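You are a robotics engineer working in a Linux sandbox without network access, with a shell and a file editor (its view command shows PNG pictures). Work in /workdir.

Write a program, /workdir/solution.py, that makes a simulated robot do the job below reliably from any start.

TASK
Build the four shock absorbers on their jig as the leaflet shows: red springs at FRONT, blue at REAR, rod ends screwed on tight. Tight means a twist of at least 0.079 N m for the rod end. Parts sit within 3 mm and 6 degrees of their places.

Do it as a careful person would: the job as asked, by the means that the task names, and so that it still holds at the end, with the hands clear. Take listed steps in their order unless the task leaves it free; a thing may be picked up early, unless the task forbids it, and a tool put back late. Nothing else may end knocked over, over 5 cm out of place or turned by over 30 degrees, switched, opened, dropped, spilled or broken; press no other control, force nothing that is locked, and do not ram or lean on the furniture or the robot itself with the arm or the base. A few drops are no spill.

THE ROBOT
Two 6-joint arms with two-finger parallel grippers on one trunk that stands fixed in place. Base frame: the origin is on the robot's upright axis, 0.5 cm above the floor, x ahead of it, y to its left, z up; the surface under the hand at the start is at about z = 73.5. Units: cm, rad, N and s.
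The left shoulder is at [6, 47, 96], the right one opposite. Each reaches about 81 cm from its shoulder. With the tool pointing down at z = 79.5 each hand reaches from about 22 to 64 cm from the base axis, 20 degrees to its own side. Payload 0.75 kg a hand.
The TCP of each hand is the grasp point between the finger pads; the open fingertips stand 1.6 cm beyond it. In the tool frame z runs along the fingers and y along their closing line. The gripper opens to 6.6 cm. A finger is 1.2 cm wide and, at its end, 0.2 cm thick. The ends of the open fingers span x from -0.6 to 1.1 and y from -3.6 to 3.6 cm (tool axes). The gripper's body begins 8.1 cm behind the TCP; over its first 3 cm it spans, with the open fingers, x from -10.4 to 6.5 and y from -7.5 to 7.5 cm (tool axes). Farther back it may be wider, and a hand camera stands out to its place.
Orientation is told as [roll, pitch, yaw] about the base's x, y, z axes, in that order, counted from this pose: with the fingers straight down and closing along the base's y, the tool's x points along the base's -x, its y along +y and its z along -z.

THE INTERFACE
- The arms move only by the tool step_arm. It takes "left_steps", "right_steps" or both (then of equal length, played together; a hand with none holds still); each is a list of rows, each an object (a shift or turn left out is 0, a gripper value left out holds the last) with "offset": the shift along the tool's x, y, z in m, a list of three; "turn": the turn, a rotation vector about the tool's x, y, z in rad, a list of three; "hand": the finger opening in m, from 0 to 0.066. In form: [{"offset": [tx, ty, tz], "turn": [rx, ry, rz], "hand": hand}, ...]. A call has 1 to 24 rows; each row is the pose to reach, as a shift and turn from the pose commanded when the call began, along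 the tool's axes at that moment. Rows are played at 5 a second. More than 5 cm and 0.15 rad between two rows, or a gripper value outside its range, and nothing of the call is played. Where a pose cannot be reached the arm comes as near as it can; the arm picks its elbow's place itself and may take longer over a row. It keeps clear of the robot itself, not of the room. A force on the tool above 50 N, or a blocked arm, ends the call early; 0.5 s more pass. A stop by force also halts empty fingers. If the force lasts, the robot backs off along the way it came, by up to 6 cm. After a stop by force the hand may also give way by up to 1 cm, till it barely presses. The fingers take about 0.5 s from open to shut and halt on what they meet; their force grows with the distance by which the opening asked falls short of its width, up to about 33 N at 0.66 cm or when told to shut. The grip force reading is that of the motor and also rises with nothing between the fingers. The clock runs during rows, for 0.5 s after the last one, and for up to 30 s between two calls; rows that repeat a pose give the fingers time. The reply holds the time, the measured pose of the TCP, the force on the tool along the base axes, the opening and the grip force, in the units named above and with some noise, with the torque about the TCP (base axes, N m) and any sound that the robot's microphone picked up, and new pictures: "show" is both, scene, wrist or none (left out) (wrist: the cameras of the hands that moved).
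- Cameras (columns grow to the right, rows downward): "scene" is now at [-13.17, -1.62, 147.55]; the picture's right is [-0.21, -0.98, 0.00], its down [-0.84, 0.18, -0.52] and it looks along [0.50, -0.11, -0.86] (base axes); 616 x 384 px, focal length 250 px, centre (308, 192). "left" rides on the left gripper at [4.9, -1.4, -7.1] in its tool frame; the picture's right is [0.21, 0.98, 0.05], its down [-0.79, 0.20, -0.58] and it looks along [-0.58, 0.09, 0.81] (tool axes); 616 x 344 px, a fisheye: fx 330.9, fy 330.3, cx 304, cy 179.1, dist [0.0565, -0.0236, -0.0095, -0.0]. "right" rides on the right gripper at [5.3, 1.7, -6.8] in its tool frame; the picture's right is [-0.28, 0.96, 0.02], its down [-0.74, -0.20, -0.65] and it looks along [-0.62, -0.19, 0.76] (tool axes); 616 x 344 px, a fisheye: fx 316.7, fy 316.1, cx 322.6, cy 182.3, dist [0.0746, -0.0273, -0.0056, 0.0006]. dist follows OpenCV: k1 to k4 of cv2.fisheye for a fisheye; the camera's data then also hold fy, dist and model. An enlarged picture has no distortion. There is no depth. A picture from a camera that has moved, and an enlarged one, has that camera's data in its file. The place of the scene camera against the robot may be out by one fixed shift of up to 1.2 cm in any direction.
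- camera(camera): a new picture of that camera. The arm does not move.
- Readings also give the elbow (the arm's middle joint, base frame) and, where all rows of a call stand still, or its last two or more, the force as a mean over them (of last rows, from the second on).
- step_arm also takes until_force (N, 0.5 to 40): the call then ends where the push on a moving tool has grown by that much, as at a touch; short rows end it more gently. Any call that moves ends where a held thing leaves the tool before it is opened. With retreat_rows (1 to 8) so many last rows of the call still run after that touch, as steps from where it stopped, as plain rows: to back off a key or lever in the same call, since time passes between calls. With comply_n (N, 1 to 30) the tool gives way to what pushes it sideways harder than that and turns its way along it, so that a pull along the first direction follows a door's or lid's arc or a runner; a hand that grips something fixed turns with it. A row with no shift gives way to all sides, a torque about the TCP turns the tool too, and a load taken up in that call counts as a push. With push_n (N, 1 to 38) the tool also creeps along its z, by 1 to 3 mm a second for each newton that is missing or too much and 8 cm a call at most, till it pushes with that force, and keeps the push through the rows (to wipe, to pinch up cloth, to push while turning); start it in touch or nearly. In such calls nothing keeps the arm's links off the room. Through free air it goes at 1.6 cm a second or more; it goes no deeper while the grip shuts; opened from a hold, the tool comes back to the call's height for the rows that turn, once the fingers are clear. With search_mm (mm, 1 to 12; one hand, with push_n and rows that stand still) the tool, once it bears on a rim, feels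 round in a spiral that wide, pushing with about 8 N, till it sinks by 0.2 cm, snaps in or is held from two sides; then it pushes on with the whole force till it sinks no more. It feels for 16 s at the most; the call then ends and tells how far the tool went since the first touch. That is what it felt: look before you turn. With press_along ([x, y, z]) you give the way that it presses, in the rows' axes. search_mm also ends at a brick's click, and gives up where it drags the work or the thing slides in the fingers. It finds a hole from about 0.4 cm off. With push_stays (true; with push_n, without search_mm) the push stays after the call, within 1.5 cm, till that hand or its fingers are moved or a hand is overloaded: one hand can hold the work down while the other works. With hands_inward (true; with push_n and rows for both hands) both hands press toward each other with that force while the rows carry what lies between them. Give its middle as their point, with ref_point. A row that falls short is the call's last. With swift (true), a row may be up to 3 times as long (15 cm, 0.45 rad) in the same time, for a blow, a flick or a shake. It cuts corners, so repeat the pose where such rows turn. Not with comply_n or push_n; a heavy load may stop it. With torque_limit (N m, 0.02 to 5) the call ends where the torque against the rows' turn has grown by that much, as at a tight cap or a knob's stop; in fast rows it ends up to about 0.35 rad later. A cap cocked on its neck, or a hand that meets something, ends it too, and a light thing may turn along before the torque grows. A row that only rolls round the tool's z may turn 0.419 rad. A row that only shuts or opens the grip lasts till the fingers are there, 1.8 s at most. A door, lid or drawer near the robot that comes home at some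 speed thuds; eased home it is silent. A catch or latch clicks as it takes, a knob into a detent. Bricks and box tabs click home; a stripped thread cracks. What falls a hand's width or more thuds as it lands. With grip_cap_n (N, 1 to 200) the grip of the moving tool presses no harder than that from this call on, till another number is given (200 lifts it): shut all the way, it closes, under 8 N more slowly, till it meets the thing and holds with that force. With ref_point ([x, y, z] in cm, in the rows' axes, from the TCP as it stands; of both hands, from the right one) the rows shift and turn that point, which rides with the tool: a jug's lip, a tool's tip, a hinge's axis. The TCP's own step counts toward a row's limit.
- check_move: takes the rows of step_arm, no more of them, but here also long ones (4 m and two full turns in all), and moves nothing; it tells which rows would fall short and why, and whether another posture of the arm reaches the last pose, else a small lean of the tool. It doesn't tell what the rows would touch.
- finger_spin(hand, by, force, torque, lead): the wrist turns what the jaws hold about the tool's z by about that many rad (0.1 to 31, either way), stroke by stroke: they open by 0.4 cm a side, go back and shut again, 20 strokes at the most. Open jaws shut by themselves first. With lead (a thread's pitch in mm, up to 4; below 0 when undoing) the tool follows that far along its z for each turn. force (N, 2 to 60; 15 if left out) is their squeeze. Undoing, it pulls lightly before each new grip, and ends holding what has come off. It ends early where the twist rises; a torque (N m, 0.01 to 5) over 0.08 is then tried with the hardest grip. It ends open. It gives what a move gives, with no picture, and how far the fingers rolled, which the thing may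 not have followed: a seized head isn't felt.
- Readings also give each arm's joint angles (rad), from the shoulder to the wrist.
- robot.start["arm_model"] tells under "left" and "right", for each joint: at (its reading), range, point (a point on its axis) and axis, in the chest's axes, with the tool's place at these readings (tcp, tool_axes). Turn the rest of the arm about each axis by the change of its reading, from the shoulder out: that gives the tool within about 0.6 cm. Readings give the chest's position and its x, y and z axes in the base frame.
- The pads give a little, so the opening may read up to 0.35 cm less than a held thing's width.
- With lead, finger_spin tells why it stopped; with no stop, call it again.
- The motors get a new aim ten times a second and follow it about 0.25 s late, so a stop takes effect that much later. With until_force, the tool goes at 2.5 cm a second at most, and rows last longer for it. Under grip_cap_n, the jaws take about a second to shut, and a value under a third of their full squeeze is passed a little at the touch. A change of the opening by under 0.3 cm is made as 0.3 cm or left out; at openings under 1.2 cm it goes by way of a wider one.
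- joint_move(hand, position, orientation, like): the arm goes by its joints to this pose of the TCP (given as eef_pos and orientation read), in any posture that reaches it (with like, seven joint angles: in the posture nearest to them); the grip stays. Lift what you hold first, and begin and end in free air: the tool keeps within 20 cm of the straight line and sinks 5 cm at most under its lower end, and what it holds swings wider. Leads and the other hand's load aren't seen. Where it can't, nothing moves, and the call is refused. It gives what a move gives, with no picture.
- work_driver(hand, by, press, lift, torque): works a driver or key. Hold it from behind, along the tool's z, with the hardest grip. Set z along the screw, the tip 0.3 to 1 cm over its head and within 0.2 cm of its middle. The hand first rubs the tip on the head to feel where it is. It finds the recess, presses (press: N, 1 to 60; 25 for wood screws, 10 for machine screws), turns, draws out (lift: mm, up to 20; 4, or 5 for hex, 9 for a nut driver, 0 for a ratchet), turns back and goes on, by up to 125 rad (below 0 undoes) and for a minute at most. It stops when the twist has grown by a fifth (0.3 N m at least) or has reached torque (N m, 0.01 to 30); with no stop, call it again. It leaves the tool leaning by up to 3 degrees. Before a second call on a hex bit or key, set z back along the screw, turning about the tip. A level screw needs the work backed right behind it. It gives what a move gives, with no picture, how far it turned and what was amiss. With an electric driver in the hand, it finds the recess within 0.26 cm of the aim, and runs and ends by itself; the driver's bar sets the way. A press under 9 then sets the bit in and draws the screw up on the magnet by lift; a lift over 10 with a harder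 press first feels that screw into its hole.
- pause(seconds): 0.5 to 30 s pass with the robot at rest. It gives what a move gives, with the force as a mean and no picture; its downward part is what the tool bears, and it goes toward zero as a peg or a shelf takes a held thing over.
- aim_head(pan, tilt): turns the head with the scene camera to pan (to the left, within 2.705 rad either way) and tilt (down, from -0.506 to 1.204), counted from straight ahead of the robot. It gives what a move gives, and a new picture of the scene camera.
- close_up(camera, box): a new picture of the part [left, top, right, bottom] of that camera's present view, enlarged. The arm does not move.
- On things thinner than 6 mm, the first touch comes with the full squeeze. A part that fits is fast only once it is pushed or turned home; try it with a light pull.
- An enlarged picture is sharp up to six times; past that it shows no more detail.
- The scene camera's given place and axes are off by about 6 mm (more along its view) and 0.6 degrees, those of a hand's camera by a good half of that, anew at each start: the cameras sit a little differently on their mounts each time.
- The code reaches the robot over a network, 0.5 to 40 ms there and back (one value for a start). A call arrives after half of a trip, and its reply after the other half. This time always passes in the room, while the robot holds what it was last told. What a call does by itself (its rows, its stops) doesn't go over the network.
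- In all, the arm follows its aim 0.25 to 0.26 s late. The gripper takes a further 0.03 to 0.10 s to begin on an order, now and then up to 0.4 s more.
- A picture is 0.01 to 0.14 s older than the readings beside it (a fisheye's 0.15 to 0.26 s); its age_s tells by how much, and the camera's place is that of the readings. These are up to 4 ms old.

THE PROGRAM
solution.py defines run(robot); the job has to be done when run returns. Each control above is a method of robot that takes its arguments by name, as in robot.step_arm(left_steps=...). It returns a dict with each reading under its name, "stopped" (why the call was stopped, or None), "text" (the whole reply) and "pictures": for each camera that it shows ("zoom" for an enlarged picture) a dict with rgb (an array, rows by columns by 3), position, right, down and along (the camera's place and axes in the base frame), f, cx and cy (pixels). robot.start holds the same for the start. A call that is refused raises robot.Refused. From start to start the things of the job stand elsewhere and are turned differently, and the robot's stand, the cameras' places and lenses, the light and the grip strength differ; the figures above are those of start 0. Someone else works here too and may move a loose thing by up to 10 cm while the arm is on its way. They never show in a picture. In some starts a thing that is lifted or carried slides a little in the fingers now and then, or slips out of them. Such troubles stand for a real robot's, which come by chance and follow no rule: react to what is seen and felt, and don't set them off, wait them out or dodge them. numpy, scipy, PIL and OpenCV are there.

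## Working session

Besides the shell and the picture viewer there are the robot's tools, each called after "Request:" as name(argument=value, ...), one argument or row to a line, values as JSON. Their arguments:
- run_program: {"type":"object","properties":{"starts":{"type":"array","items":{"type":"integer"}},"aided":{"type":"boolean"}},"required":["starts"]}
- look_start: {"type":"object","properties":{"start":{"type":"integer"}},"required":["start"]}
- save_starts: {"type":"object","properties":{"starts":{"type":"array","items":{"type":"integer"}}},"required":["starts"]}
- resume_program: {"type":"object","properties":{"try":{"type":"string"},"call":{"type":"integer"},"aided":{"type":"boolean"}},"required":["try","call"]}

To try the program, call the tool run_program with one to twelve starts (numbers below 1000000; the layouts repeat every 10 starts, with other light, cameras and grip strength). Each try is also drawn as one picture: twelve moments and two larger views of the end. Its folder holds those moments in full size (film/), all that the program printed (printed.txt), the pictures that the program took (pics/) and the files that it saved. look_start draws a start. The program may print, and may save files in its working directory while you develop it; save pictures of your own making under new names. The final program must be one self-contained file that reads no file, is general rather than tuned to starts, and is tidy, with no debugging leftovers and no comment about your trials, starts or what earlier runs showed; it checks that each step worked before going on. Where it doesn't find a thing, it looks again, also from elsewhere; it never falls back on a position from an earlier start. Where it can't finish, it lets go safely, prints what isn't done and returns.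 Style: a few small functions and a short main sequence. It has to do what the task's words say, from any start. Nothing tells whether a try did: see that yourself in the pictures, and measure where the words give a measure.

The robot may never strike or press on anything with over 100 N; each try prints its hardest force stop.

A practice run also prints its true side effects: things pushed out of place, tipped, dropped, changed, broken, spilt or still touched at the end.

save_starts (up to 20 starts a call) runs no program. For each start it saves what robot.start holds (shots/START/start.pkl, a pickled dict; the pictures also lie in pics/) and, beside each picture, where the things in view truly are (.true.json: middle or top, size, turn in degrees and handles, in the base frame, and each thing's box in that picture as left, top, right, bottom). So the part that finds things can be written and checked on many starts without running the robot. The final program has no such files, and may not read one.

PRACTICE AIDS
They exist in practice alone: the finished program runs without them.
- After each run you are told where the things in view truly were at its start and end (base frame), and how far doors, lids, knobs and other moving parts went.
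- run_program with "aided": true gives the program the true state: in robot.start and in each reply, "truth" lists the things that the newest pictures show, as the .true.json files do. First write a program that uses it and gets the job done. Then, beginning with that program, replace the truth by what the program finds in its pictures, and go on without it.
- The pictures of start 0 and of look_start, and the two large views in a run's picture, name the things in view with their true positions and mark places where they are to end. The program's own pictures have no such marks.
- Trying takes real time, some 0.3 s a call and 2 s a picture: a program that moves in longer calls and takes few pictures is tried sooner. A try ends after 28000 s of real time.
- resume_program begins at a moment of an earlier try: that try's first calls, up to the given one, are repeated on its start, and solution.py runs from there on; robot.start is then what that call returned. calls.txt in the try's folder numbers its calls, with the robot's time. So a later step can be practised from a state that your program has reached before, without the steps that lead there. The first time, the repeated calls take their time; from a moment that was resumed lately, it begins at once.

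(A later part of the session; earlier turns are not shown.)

View /workdir/dev/a.png

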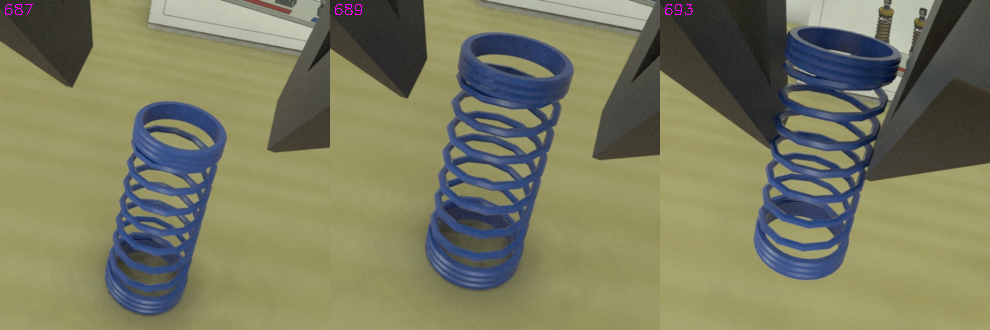

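```bash
cd /workdir && wc -l src/* && cat src/10_geometry.py src/20_shapes.py src/30_vision.py
```

```text
  105 src/10_geometry.py
  171 src/20_shapes.py
  167 src/30_vision.py
  238 src/40_arm.py
  115 src/50_calibration.py
  171 src/55_survey.py
  126 src/60_bench.py
  117 src/70_grasps.py
  243 src/75_handling.py
  277 src/78_fitting.py
  207 src/80_job.py
 1937 total
"""Builds four shock absorbers on their jig with two soft arms, guided by the cameras.

Lengths are in cm, angles in rad, poses are 4 x 4 matrices in the base frame.
"""
import itertools

import cv2
import numpy as np
from numpy.linalg import inv, norm
from scipy.ndimage import binary_erosion, binary_fill_holes
from scipy.optimize import least_squares
from scipy.spatial.distance import cdist
from scipy.spatial.transform import Rotation


class Setback(Exception):
    """A step did not work."""


# ---------------------------------------------------------------- geometry

UP = np.array([0.0, 0.0, 1.0])
AZIMUTHS = np.arange(24) * np.pi / 12
FINGERS_DOWN = np.diag([-1.0, 1.0, -1.0])


def pose(position=(0, 0, 0), rotation=None):
    result = np.eye(4)
    result[:3, 3] = position
    if rotation is not None:
        result[:3, :3] = rotation
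    return result


def rot(vector):
    return cv2.Rodrigues(np.asarray(vector, float))[0]


def rotvec(matrix):
    return Rotation.from_matrix(matrix[:3, :3]).as_rotvec()


def rot_y(angle):
    return rot([0, angle, 0])


def rot_z(angle):
    return rot([0, 0, angle])


def unit(vectors):
    return vectors / (norm(vectors, axis=-1, keepdims=True) + 1e-12)


def wrap(angle, period=2 * np.pi):
    return (angle + period / 2) % period - period / 2


def heading(vector):
    return np.arctan2(vector[1], vector[0])


def tilt(frame):
    return np.arccos(np.clip(frame[2, 2], -1, 1))


def swing(start, end):
    """The least turn that takes one direction into the other."""
    axis = np.cross(start, end)
    return unit(axis) * np.arctan2(norm(axis), np.dot(start, end))


def apply(frame, points):
    return np.asarray(points, float) @ frame[:3, :3].T + frame[:3, 3]


def moved(frame, shift=(0, 0, 0), turn=(0, 0, 0), about=None):
    """The frame turned about a point (its origin by default) and shifted, along the base axes."""
    about = frame[:3, 3] if about is None else about
    rotation = rot(turn)
    return pose(about - rotation @ about + shift, rotation) @ frame


def raised(frame, height):
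    return pose(height * UP) @ frame


def grid(*axes):
    return np.stack(np.meshgrid(*axes, indexing="ij"), -1).reshape(-1, len(axes))


def span(half, step):
    count = int(np.ceil(half / step))
    return np.arange(-count, count + 1) * step


def placed(frame, balls):
    """Balls are rows of a centre and a radius."""
    return np.c_[apply(frame, balls[:, :3]), balls[:, 3]]


def gap(balls, others):
    return (cdist(balls[:, :3], others[:, :3]) - balls[:, 3:] - others[:, 3]).min(initial=np.inf)


# ---------------------------------------------------------------- shapes
# An edge sample is a point, a tangent and the signed radius by which the edge is rounded.

def line(start, end, count, radius=0.0):
    start, end = np.array(start, float), np.array(end, float)
    points = np.linspace(start, end, count + 2)[1:-1]
    return np.vstack([np.c_[points, np.tile([*unit(end - start), side], (count, 1))]
                      for side in {radius, -radius}])


def circle(radius, height):
    angles = np.linspace(0, 2 * np.pi, int(12 + 26 * radius), endpoint=False)
    cos, sin, zero = np.cos(angles), np.sin(angles), 0 * angles
    return np.c_[radius * cos, radius * sin, zero + height, -sin, cos, zero, zero]


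def cylinder(radius, low, high):
    sides = line(low * UP, high * UP, int(2 + 5 * (high - low)), radius)
    return np.vstack([circle(radius, low), circle(radius, high), sides])


def rectangle(xs, ys, height):
    corners = np.array([(xs[i], ys[j], height) for i, j in ((0, 0), (1, 0), (1, 1), (0, 1), (0, 0))])
    return np.vstack([line(a, b, int(1.5 * norm(b - a)) + 3) for a, b in zip(corners, corners[1:])])


def block_edges(half, centre, radius=0.0):
    corners = grid(*[[radius - h, h - radius] for h in half]) + centre
    return np.vstack([line(a, b, int(1.5 * norm(b - a)) + 4, radius)
                      for a, b in itertools.combinations(corners, 2) if np.count_nonzero(a != b) == 1])


def block(half, centre, radius=0.0):
    """Inside test of a rounded block."""
    core = np.array(half) - radius - 0.01
    return lambda p: norm(np.maximum(np.abs(p - centre) - core, 0), axis=-1) <= radius


def tube(radius, low, high, bore=-1.0):
    """Inside test of a tube on the z axis."""
    def inside(p):
        distance = np.hypot(p[..., 0], p[..., 1])
        return (distance > bore + 0.02) & (distance < radius - 0.02) & (p[..., 2] > low) & (p[..., 2] < high)
    return inside


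def row_of_balls(start, end, count):
    return np.linspace(start, end, count)


class Shape:
    """Edges to look for, solids that hide edges, and balls to keep clear of."""

    def __init__(self, name, edges, solids, balls):
        self.name, self.edges, self.solids, self.balls = name, np.vstack(edges), solids, np.vstack(balls)
        self.height = self.edges[:, 2].max()


class Thing:
    """A shape at a pose and scale."""

    def __init__(self, shape, frame, scale):
        self.shape, self.pose, self.scale = shape, frame, scale

    def at(self, frame):
        return Thing(self.shape, frame, self.scale)

    def shifted(self, shift):
        return self.at(pose(shift) @ self.pose)

    def point(self, height):
        return apply(self.pose, height * self.scale * UP)

    @property
    def middle(self):
        return self.point(self.shape.height / 2)

    @property
    def balls(self):
        return placed(self.pose, self.shape.balls * self.scale)

    def contains(self, points):
        local = apply(inv(self.pose), points) / self.scale
        return np.any([inside(local) for inside in self.shape.solids], axis=0)


def obstacle(balls):
    return Thing(Shape("obstacle", [np.zeros(7)], [], [np.reshape(balls, (-1, 4))]), pose(), 1.0)


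def fingers_shape(width):
    """The fingertips in the tool frame, with balls round the whole hand."""
    edges, balls = [], [row_of_balls((x, -6, -10, 2.5), (x, 6, -10, 2.5), 5) for x in (-1.5, 1.5)]
    balls += [row_of_balls((0, 0, -14, 4.5), (0, 0, -20, 4.5), 3), (-8, -1.5, -13, 3.6), (-8, 1.5, -13, 3.6)]
    for side in (1, -1):
        tip, back, window = ((np.array(points) + (0, width / 2, 0)) * (1, side, 1) for points in (
            [(-0.156, -0.01, 1.6), (0.85, -0.01, 1.6), (0.85, 0.16, 1.6), (-0.156, 0.16, 1.6)],
            [(-1.2, 0.281, -1.4), (1.435, 0.281, -1.4), (1.45, 1.44, -1.4), (-1.3, 1.44, -1.4)],
            [(0.24, 0.164, -0.19), (-0.185, 0.281, -1.4), (0.47, 0.281, -1.4)]))
        edges += [line(a, b, 20) for a, b in zip(tip, back)] + [line(tip[0], tip[1], 14), line(tip[1], tip[2], 3)]
        edges += [line(window[0], corner, 10) for corner in window[1:]]
        for depth in (0.1, 0.45, 0.9, 1.5, 2.3, 3.3, 4.6, 6.2, 8.0):
            radius, flare = min(0.09 + 0.17 * depth, 1.2), min(depth, 6.2)
            y = side * (width / 2 + 0.07 * flare + radius)
            balls.append(row_of_balls((radius - 0.2 - 0.4 * flare, y, 1.6 - depth, radius),
                                      (0.88 + 0.28 * flare - radius, y, 1.6 - depth, radius), 3))

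    def inside(p):
        x, y, depth = p[..., 0], np.abs(p[..., 1]) - width / 2, 1.6 - p[..., 2]
        return ((depth > 0) & (depth < 7) & (y > 0.02 + 0.097 * depth) & (y < 0.13 + 0.427 * depth)
                & (x > -0.13 - 0.348 * depth) & (x < 0.82 + 0.195 * depth))
    return Shape("fingers", edges, [inside], balls)


def spring_shape(name):
    ends = [(0, 0.545), (5.305, 5.85)]
    edges = [circle(radius, height) for radius in (1.25, 1.095) for height in np.ravel(ends)]
    edges += [line(low * UP, high * UP, 4, 1.29) for low, high in ends]
    return Shape(name, edges, [tube(1.25, *end, 1.095) for end in ends],
                 [row_of_balls((0, 0, 0.8, 1.45), (0, 0, 5, 1.45), 4)])


def eye_edges(block_size, ring_height, ring_depth):
    """Edges of a flat eye with a metal ring on each face."""
    rings = [circle(radius, side * ring_depth) for radius in (0.346, 0.346, 0.142) for side in (1, -1)]
    return block_edges(*block_size), np.vstack(rings)[:, [0, 2, 1, 3, 5, 4, 6]] + np.eye(7)[2] * ring_height


PLATE_THICKNESS, SOCKET_HEIGHT = 0.58, 1.3
PLATE = ((4.2, 14.99, PLATE_THICKNESS / 2), (-0.04, 0, -PLATE_THICKNESS / 2))
SOCKET_PLACES = np.array([(0, y, 0) for y in (10.5, 3.5, -3.5, -10.5)])
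SOCKET_BLOCKS = [((1.15, 1.45, SOCKET_HEIGHT / 2), place + SOCKET_HEIGHT / 2 * UP) for place in SOCKET_PLACES]
SOCKET = Shape("socket", [block_edges(SOCKET_BLOCKS[0][0], SOCKET_HEIGHT / 2 * UP)], [tube(1, 0, 1)], [(0, 0, 0.3, 1.9)])
JIG = Shape("jig",
            [block_edges(*PLATE), rectangle((-3.59, -2), (1.8, 12.2), 0), rectangle((-3.59, -2), (-12.2, -1.8), 0),
             *[block_edges(*socket) for socket in SOCKET_BLOCKS],
             *[rectangle((-0.42, 0.42), (y - 0.75, y + 0.75), 1.14) for _, y, _ in SOCKET_PLACES]],
            [block(*PLATE), *[block(half - 0.08 * UP, centre - 0.08 * UP) for half, centre in SOCKET_BLOCKS]],
            [*[(*edge[:3], 0.45) for edge in rectangle((-3.9, 3.9), (-14.7, 14.7), -0.3)],
             *[(0, y, 0.3, 1.9) for _, y, _ in SOCKET_PLACES]])

STRIP_HEIGHT, STAND_FLOOR = 0.97, 0.62
BOARD = ((9.12, 2.47, STRIP_HEIGHT / 2), STRIP_HEIGHT / 2 * UP)
PEG_PLACES = np.array([(x, 0, STRIP_HEIGHT) for x in (-6.92, -2.31, 2.31, 6.92)])
STRIP = Shape("peg strip", [block_edges(*BOARD), *[line(peg, peg + 0.5 * UP, 4, 0.17) for peg in PEG_PLACES]],
              [block(*BOARD)],
              [*[(*edge[:3], 0.45) for edge in rectangle((-8.7, 8.7), (-2.05, 2.05), 0.3)],
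               *[(*peg + 0.3 * UP, 0.2) for peg in PEG_PLACES]])

COLLAR = Shape("collar", [cylinder(1.43, 0, 0.9), circle(1.075, 0.9), circle(1.015, 0.84), circle(1.015, 0.06)],
               [tube(1.43, 0, 0.9, 1.06)], [(0, 0, 0.1, 1.5)])
CUP_STEPS = [(1.07, 0, 0.35), (1.4, 0.35, 0.85), (0.7, 0.85, 1.15)]
CUP = Shape("cup", [*[cylinder(*step) for step in CUP_STEPS], circle(0.233, 1.15)],
            [tube(*step) for step in CUP_STEPS], [(0, 0, 0.1, 1.5)])
RED_SPRING, BLUE_SPRING = spring_shape("red spring"), spring_shape("blue spring")

ROD_HEAD, DAMPER_EYE = ((0.675, 0.346, 0.69), 1.7 * UP, 0.23), ((0.684, 0.372, 0.8), 0.8 * UP, 0.18)
ROD_END = Shape("rod end", [cylinder(0.52, 0, 1.02), circle(0.3, 0), *eye_edges(ROD_HEAD, 1.71, 0.35)],
                [tube(0.52, 0, 1.02), block(*ROD_HEAD)], [(0, 0, 0.55, 0.7), (0, 0, 1.75, 0.8)])

DAMPER_STEPS = [(1.3, 1.19, 2.14), (1, 2.19, 6.81), (0.595, 7, 7.3), (0.187, 7.4, 9.8), (0.187, 9.8, 10.52)]
DAMPER = Shape("damper",
               [*[cylinder(*step) for step in DAMPER_STEPS], circle(0.815, 7), circle(0.5, 7.4), circle(0.1, 10.6),
                *eye_edges(DAMPER_EYE, 0.585, 0.433)],
               [*[tube(*step) for step in DAMPER_STEPS], tube(1.25, 2, 2.18), tube(0.815, 6, 7), tube(0.5, 7, 7.4),
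                block(*DAMPER_EYE)],
               [(0, 0, 0.7, 0.8), row_of_balls((0, 0, 1.8, 1.3), (0, 0, 6.3, 1.1), 5),
                row_of_balls((0, 0, 7.5, 0.3), (0, 0, 10.4, 0.3), 6)])
EYE = Shape("eye", [cylinder(*DAMPER_STEPS[0]), *eye_edges(DAMPER_EYE, 0.585, 0.433)], DAMPER.solids, DAMPER.balls)




# ---------------------------------------------------------------- pictures

RAY_STEPS = np.r_[np.geomspace(0.06, 1.5, 14), np.arange(1.8, 12, 0.4)]
# Shares of an outline that meet edges in a picture.
FAINTLY, FAIRLY, CLEARLY = 0.3, 0.4, 0.55


def best_first(pairs):
    return sorted(pairs, key=lambda pair: -pair[1])


def camera_pose(picture):
    axes = np.c_[picture["right"], picture["down"], picture["along"]]
    return pose(picture["position"], Rotation.from_matrix(axes).as_matrix())


def box_round(pixel, size, picture):
    """A box of that size round the pixel, pushed inside the picture."""
    half = np.array(size) / 2
    centre = np.clip(pixel, half, np.array(picture["rgb"].shape[1::-1]) - half)
    return np.r_[centre - half, centre + half].tolist()


class View:
    """An enlarged picture and the pose of its camera."""

    def __init__(self, picture, camera):
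        self.camera = camera
        self.focal, self.centre = picture["f"], np.array([picture["cx"], picture["cy"]])
        self.rgb = picture["rgb"]
        self.size = np.array(self.rgb.shape[1::-1])
        self.image = cv2.GaussianBlur(20 * np.sqrt(self.rgb.astype(np.float32) + 10), (0, 0), 0.9)
        self.noise = max(np.median(norm(self.image[::3, 2:] - self.image[::3, :-2], axis=2)), 0.8)
        self.maps = {}

    def project(self, points):
        local = (points - self.camera[:3, 3]) @ self.camera[:3, :3]
        return local[..., :2] / np.maximum(local[..., 2:], 0.01) * self.focal + self.centre

    def shows(self, pixels):
        return np.all((pixels > 3) & (pixels < self.size - 4), axis=-1)

    def on_level(self, pixels, height):
        """The points at that height which these pixels show."""
        rays = np.c_[(np.atleast_2d(pixels) - self.centre) / self.focal, np.ones(np.size(pixels) // 2)]
        rays = rays @ self.camera[:3, :3].T
        return self.camera[:3, 3] + rays * (height - self.camera[2, 3]) / rays[:, 2:]

    def hidden(self, points, things):
        rays = points[:, None] + RAY_STEPS[:, None] * unit(self.camera[:3, 3] - points)[:, None]
        return np.any([thing.contains(rays).any(1) for thing in things], axis=0)

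    def outline(self, thing, others=()):
        """Points and tangents of the thing's edges that no solid hides."""
        edges = thing.shape.edges
        points = apply(thing.pose, edges[:, :3] * thing.scale)
        tangents, radius = edges[:, 3:6] @ thing.pose[:3, :3].T, edges[:, 6:] * thing.scale
        toward = self.camera[:3, 3] - points
        toward -= tangents * np.sum(toward * tangents, 1, keepdims=True)
        ratio = np.clip(radius / norm(toward, axis=1, keepdims=True), -1, 1)
        points += radius * (np.cross(tangents, unit(toward)) * np.sqrt(1 - ratio ** 2) + unit(toward) * ratio)
        keep = (np.abs(ratio[:, 0]) < 1) & ~self.hidden(points, [thing, *others])
        return points[keep], tangents[keep]

    def normals(self, points, tangents):
        along = unit(self.project(points + 0.01 * tangents) - self.project(points))
        return along[:, ::-1] * [-1, 1]

    def edge_maps(self, slack):
        """For eight directions, how surely an edge lies within some pixels."""
        if slack not in self.maps:
            dx, dy = (cv2.Sobel(self.image, -1, *order) / (4 * self.noise) for order in ((1, 0), (0, 1)))
            xx, yy, xy = (np.einsum("ijk,ijk->ij", a, b) for a, b in ((dx, dx), (dy, dy), (dx, dy)))
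            strength, direction = (xx + yy) / (xx + yy + 16), np.arctan2(2 * xy, xx - yy)
            disc = cv2.getStructuringElement(cv2.MORPH_ELLIPSE, (2 * slack + 1,) * 2)
            maps = [strength * np.maximum(2 * np.cos(direction - k * np.pi / 4) - 1, 0) for k in range(8)]
            maps = np.array([cv2.GaussianBlur(cv2.dilate(m, disc), (0, 0), 0.7 * slack) for m in maps])
            self.maps[slack] = np.pad(maps - 0.5 * maps.mean(0), ((0, 0), (1, 1), (1, 1)))
        return self.maps[slack]

    def scan(self, thing, shifts, slack, others=(), samples=120):
        """How well the thing's outline meets the picture's edges at each of the shifts."""
        points, tangents = self.outline(thing, others)
        if not len(points):
            return np.zeros(len(shifts))
        chosen = np.linspace(0, len(points) - 1, min(samples, len(points))).astype(int)
        bins = np.round(heading(self.normals(points[chosen], tangents[chosen]).T) * 8 / np.pi).astype(int) % 8
        points, shifts = apply(inv(self.camera), points[chosen]), shifts @ self.camera[:3, :3]
        maps, scores = self.edge_maps(slack), []
        for some in np.array_split(shifts.astype(np.float32), len(shifts) // 500 + 1):
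            *across, depth = some.T[:, :, None] + points.T.astype(np.float32)[:, None]
            u, v = (np.clip(x / depth * float(self.focal) + float(centre + 1.5), 0, int(size) + 1).astype(int)
                    for x, centre, size in zip(across, self.centre, self.size))
            scores.append(maps[bins, v, u].mean(1))
        return np.concatenate(scores)

    def best_shift(self, thing, shifts, *options):
        """The thing at the best of the shifts, and its score."""
        scores = self.scan(thing, shifts, *options)
        return thing.shifted(shifts[scores.argmax()]), scores.max()

    def crossings(self, pixels, normals, reach):
        """Offsets and weights of the picture's edges along the normals."""
        steps = np.arange(-reach - 2, reach + 3)
        lines = (pixels[:, None] + steps[:, None] * normals[:, None]).astype(np.float32)
        colours = cv2.remap(self.image, lines, None, cv2.INTER_LINEAR, borderMode=cv2.BORDER_REPLICATE)
        slope = norm(colours[:, 2:] - colours[:, :-2], axis=2) / self.noise
        before, peak, after = slope[:, :-2], slope[:, 1:-1], slope[:, 2:]
        offsets = steps[2:-2] + np.clip(0.5 * (before - after) / np.minimum(before - 2 * peak + after, -1e-6), -1, 1)
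        return offsets, (peak > before) * (peak >= after) * peak ** 4 / (peak ** 4 + 3.5 ** 4)

    def fit(self, thing, others=(), reach=6.0, sigma=(1, 1, 1, 0.1, 0.1, 0.1), centre=None):
        """The thing moved so that its outline lies on the picture's edges, and the share that does.

        sigma tells how far it may be shifted and turned, reach how many pixels it may be off."""
        centre = thing.pose[:3, 3] if centre is None else centre
        prior, change, fitted = np.diag(1 / np.square(sigma)), np.zeros(6), thing
        for width in np.geomspace(reach, 0.8, 2 + int(np.log2(reach))):
            points, tangents = self.outline(fitted, others)
            inside = self.shows(self.project(points))
            if inside.sum() < 12:
                return thing, 0.0
            points, normals = points[inside], self.normals(points[inside], tangents[inside])
            pixels = self.project(points)
            offsets, strength = self.crossings(pixels, normals, int(3 * width) + 1)
            slope = np.array([np.sum((self.project(points + 1e-3 * axis) - pixels) * normals, 1)
                              for axis in np.eye(3)]).T / 1e-3
            jacobian, step = np.c_[slope, np.cross(points - centre - change[:3], slope)], np.zeros(6)
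            for _ in range(12):
                match = strength * np.exp(-0.5 * ((offsets - (jacobian @ step)[:, None]) / width) ** 2)
                weights = match / (match.sum(1, keepdims=True) + 0.3) / width ** 2
                step = np.linalg.solve(jacobian.T * weights.sum(1) @ jacobian + prior,
                                       jacobian.T @ np.sum(weights * offsets, 1) - prior @ change)
            change += step
            fitted = thing.at(moved(thing.pose, change[:3], change[3:], centre))
        return fitted, match.max(1).mean()

    def sweep(self, thing, radius, layer=0.0):
        """Shifts across the line of sight to the thing, and how many pixels they lie apart."""
        ray = thing.middle - self.camera[:3, 3]
        pixel = norm(ray) / self.focal
        slack = int(np.clip(radius / pixel / 15, 2, 5))
        across = span(radius, slack * pixel)
        return grid([layer], across, across) @ np.linalg.svd(ray[None])[2], slack

    def offset(self, things, radius, others=()):
        """The shift at which the things, moved together, best meet the picture's edges."""
        shifts, slack = self.sweep(things[0], radius)
        return shifts[sum(self.scan(thing, shifts, slack, [*things, *others]) for thing in things).argmax()]

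    def find(self, thing, radius, others=(), depth=0.0, **options):
        """As fit, for a thing that may be so far off across the line of sight and along it."""
        fits = []
        for layer in span(depth, 0.03 * norm(thing.middle - self.camera[:3, 3])):
            shifts, slack = self.sweep(thing, radius, layer)
            fits.append(self.fit(self.best_shift(thing, shifts, slack, others)[0], others, 2 * slack, **options))
        return best_first(fits)[0]

    def seek(self, thing, radius, others=(), **options):
        """As find, but where the thing does not show clearly it searches farther."""
        near = self.find(thing, radius, others, **options)
        far = near if near[1] > CLEARLY else self.find(thing, 3 * radius, others, radius, **options)
        return far if far[1] > min(near[1] + 0.15, CLEARLY) else near
```

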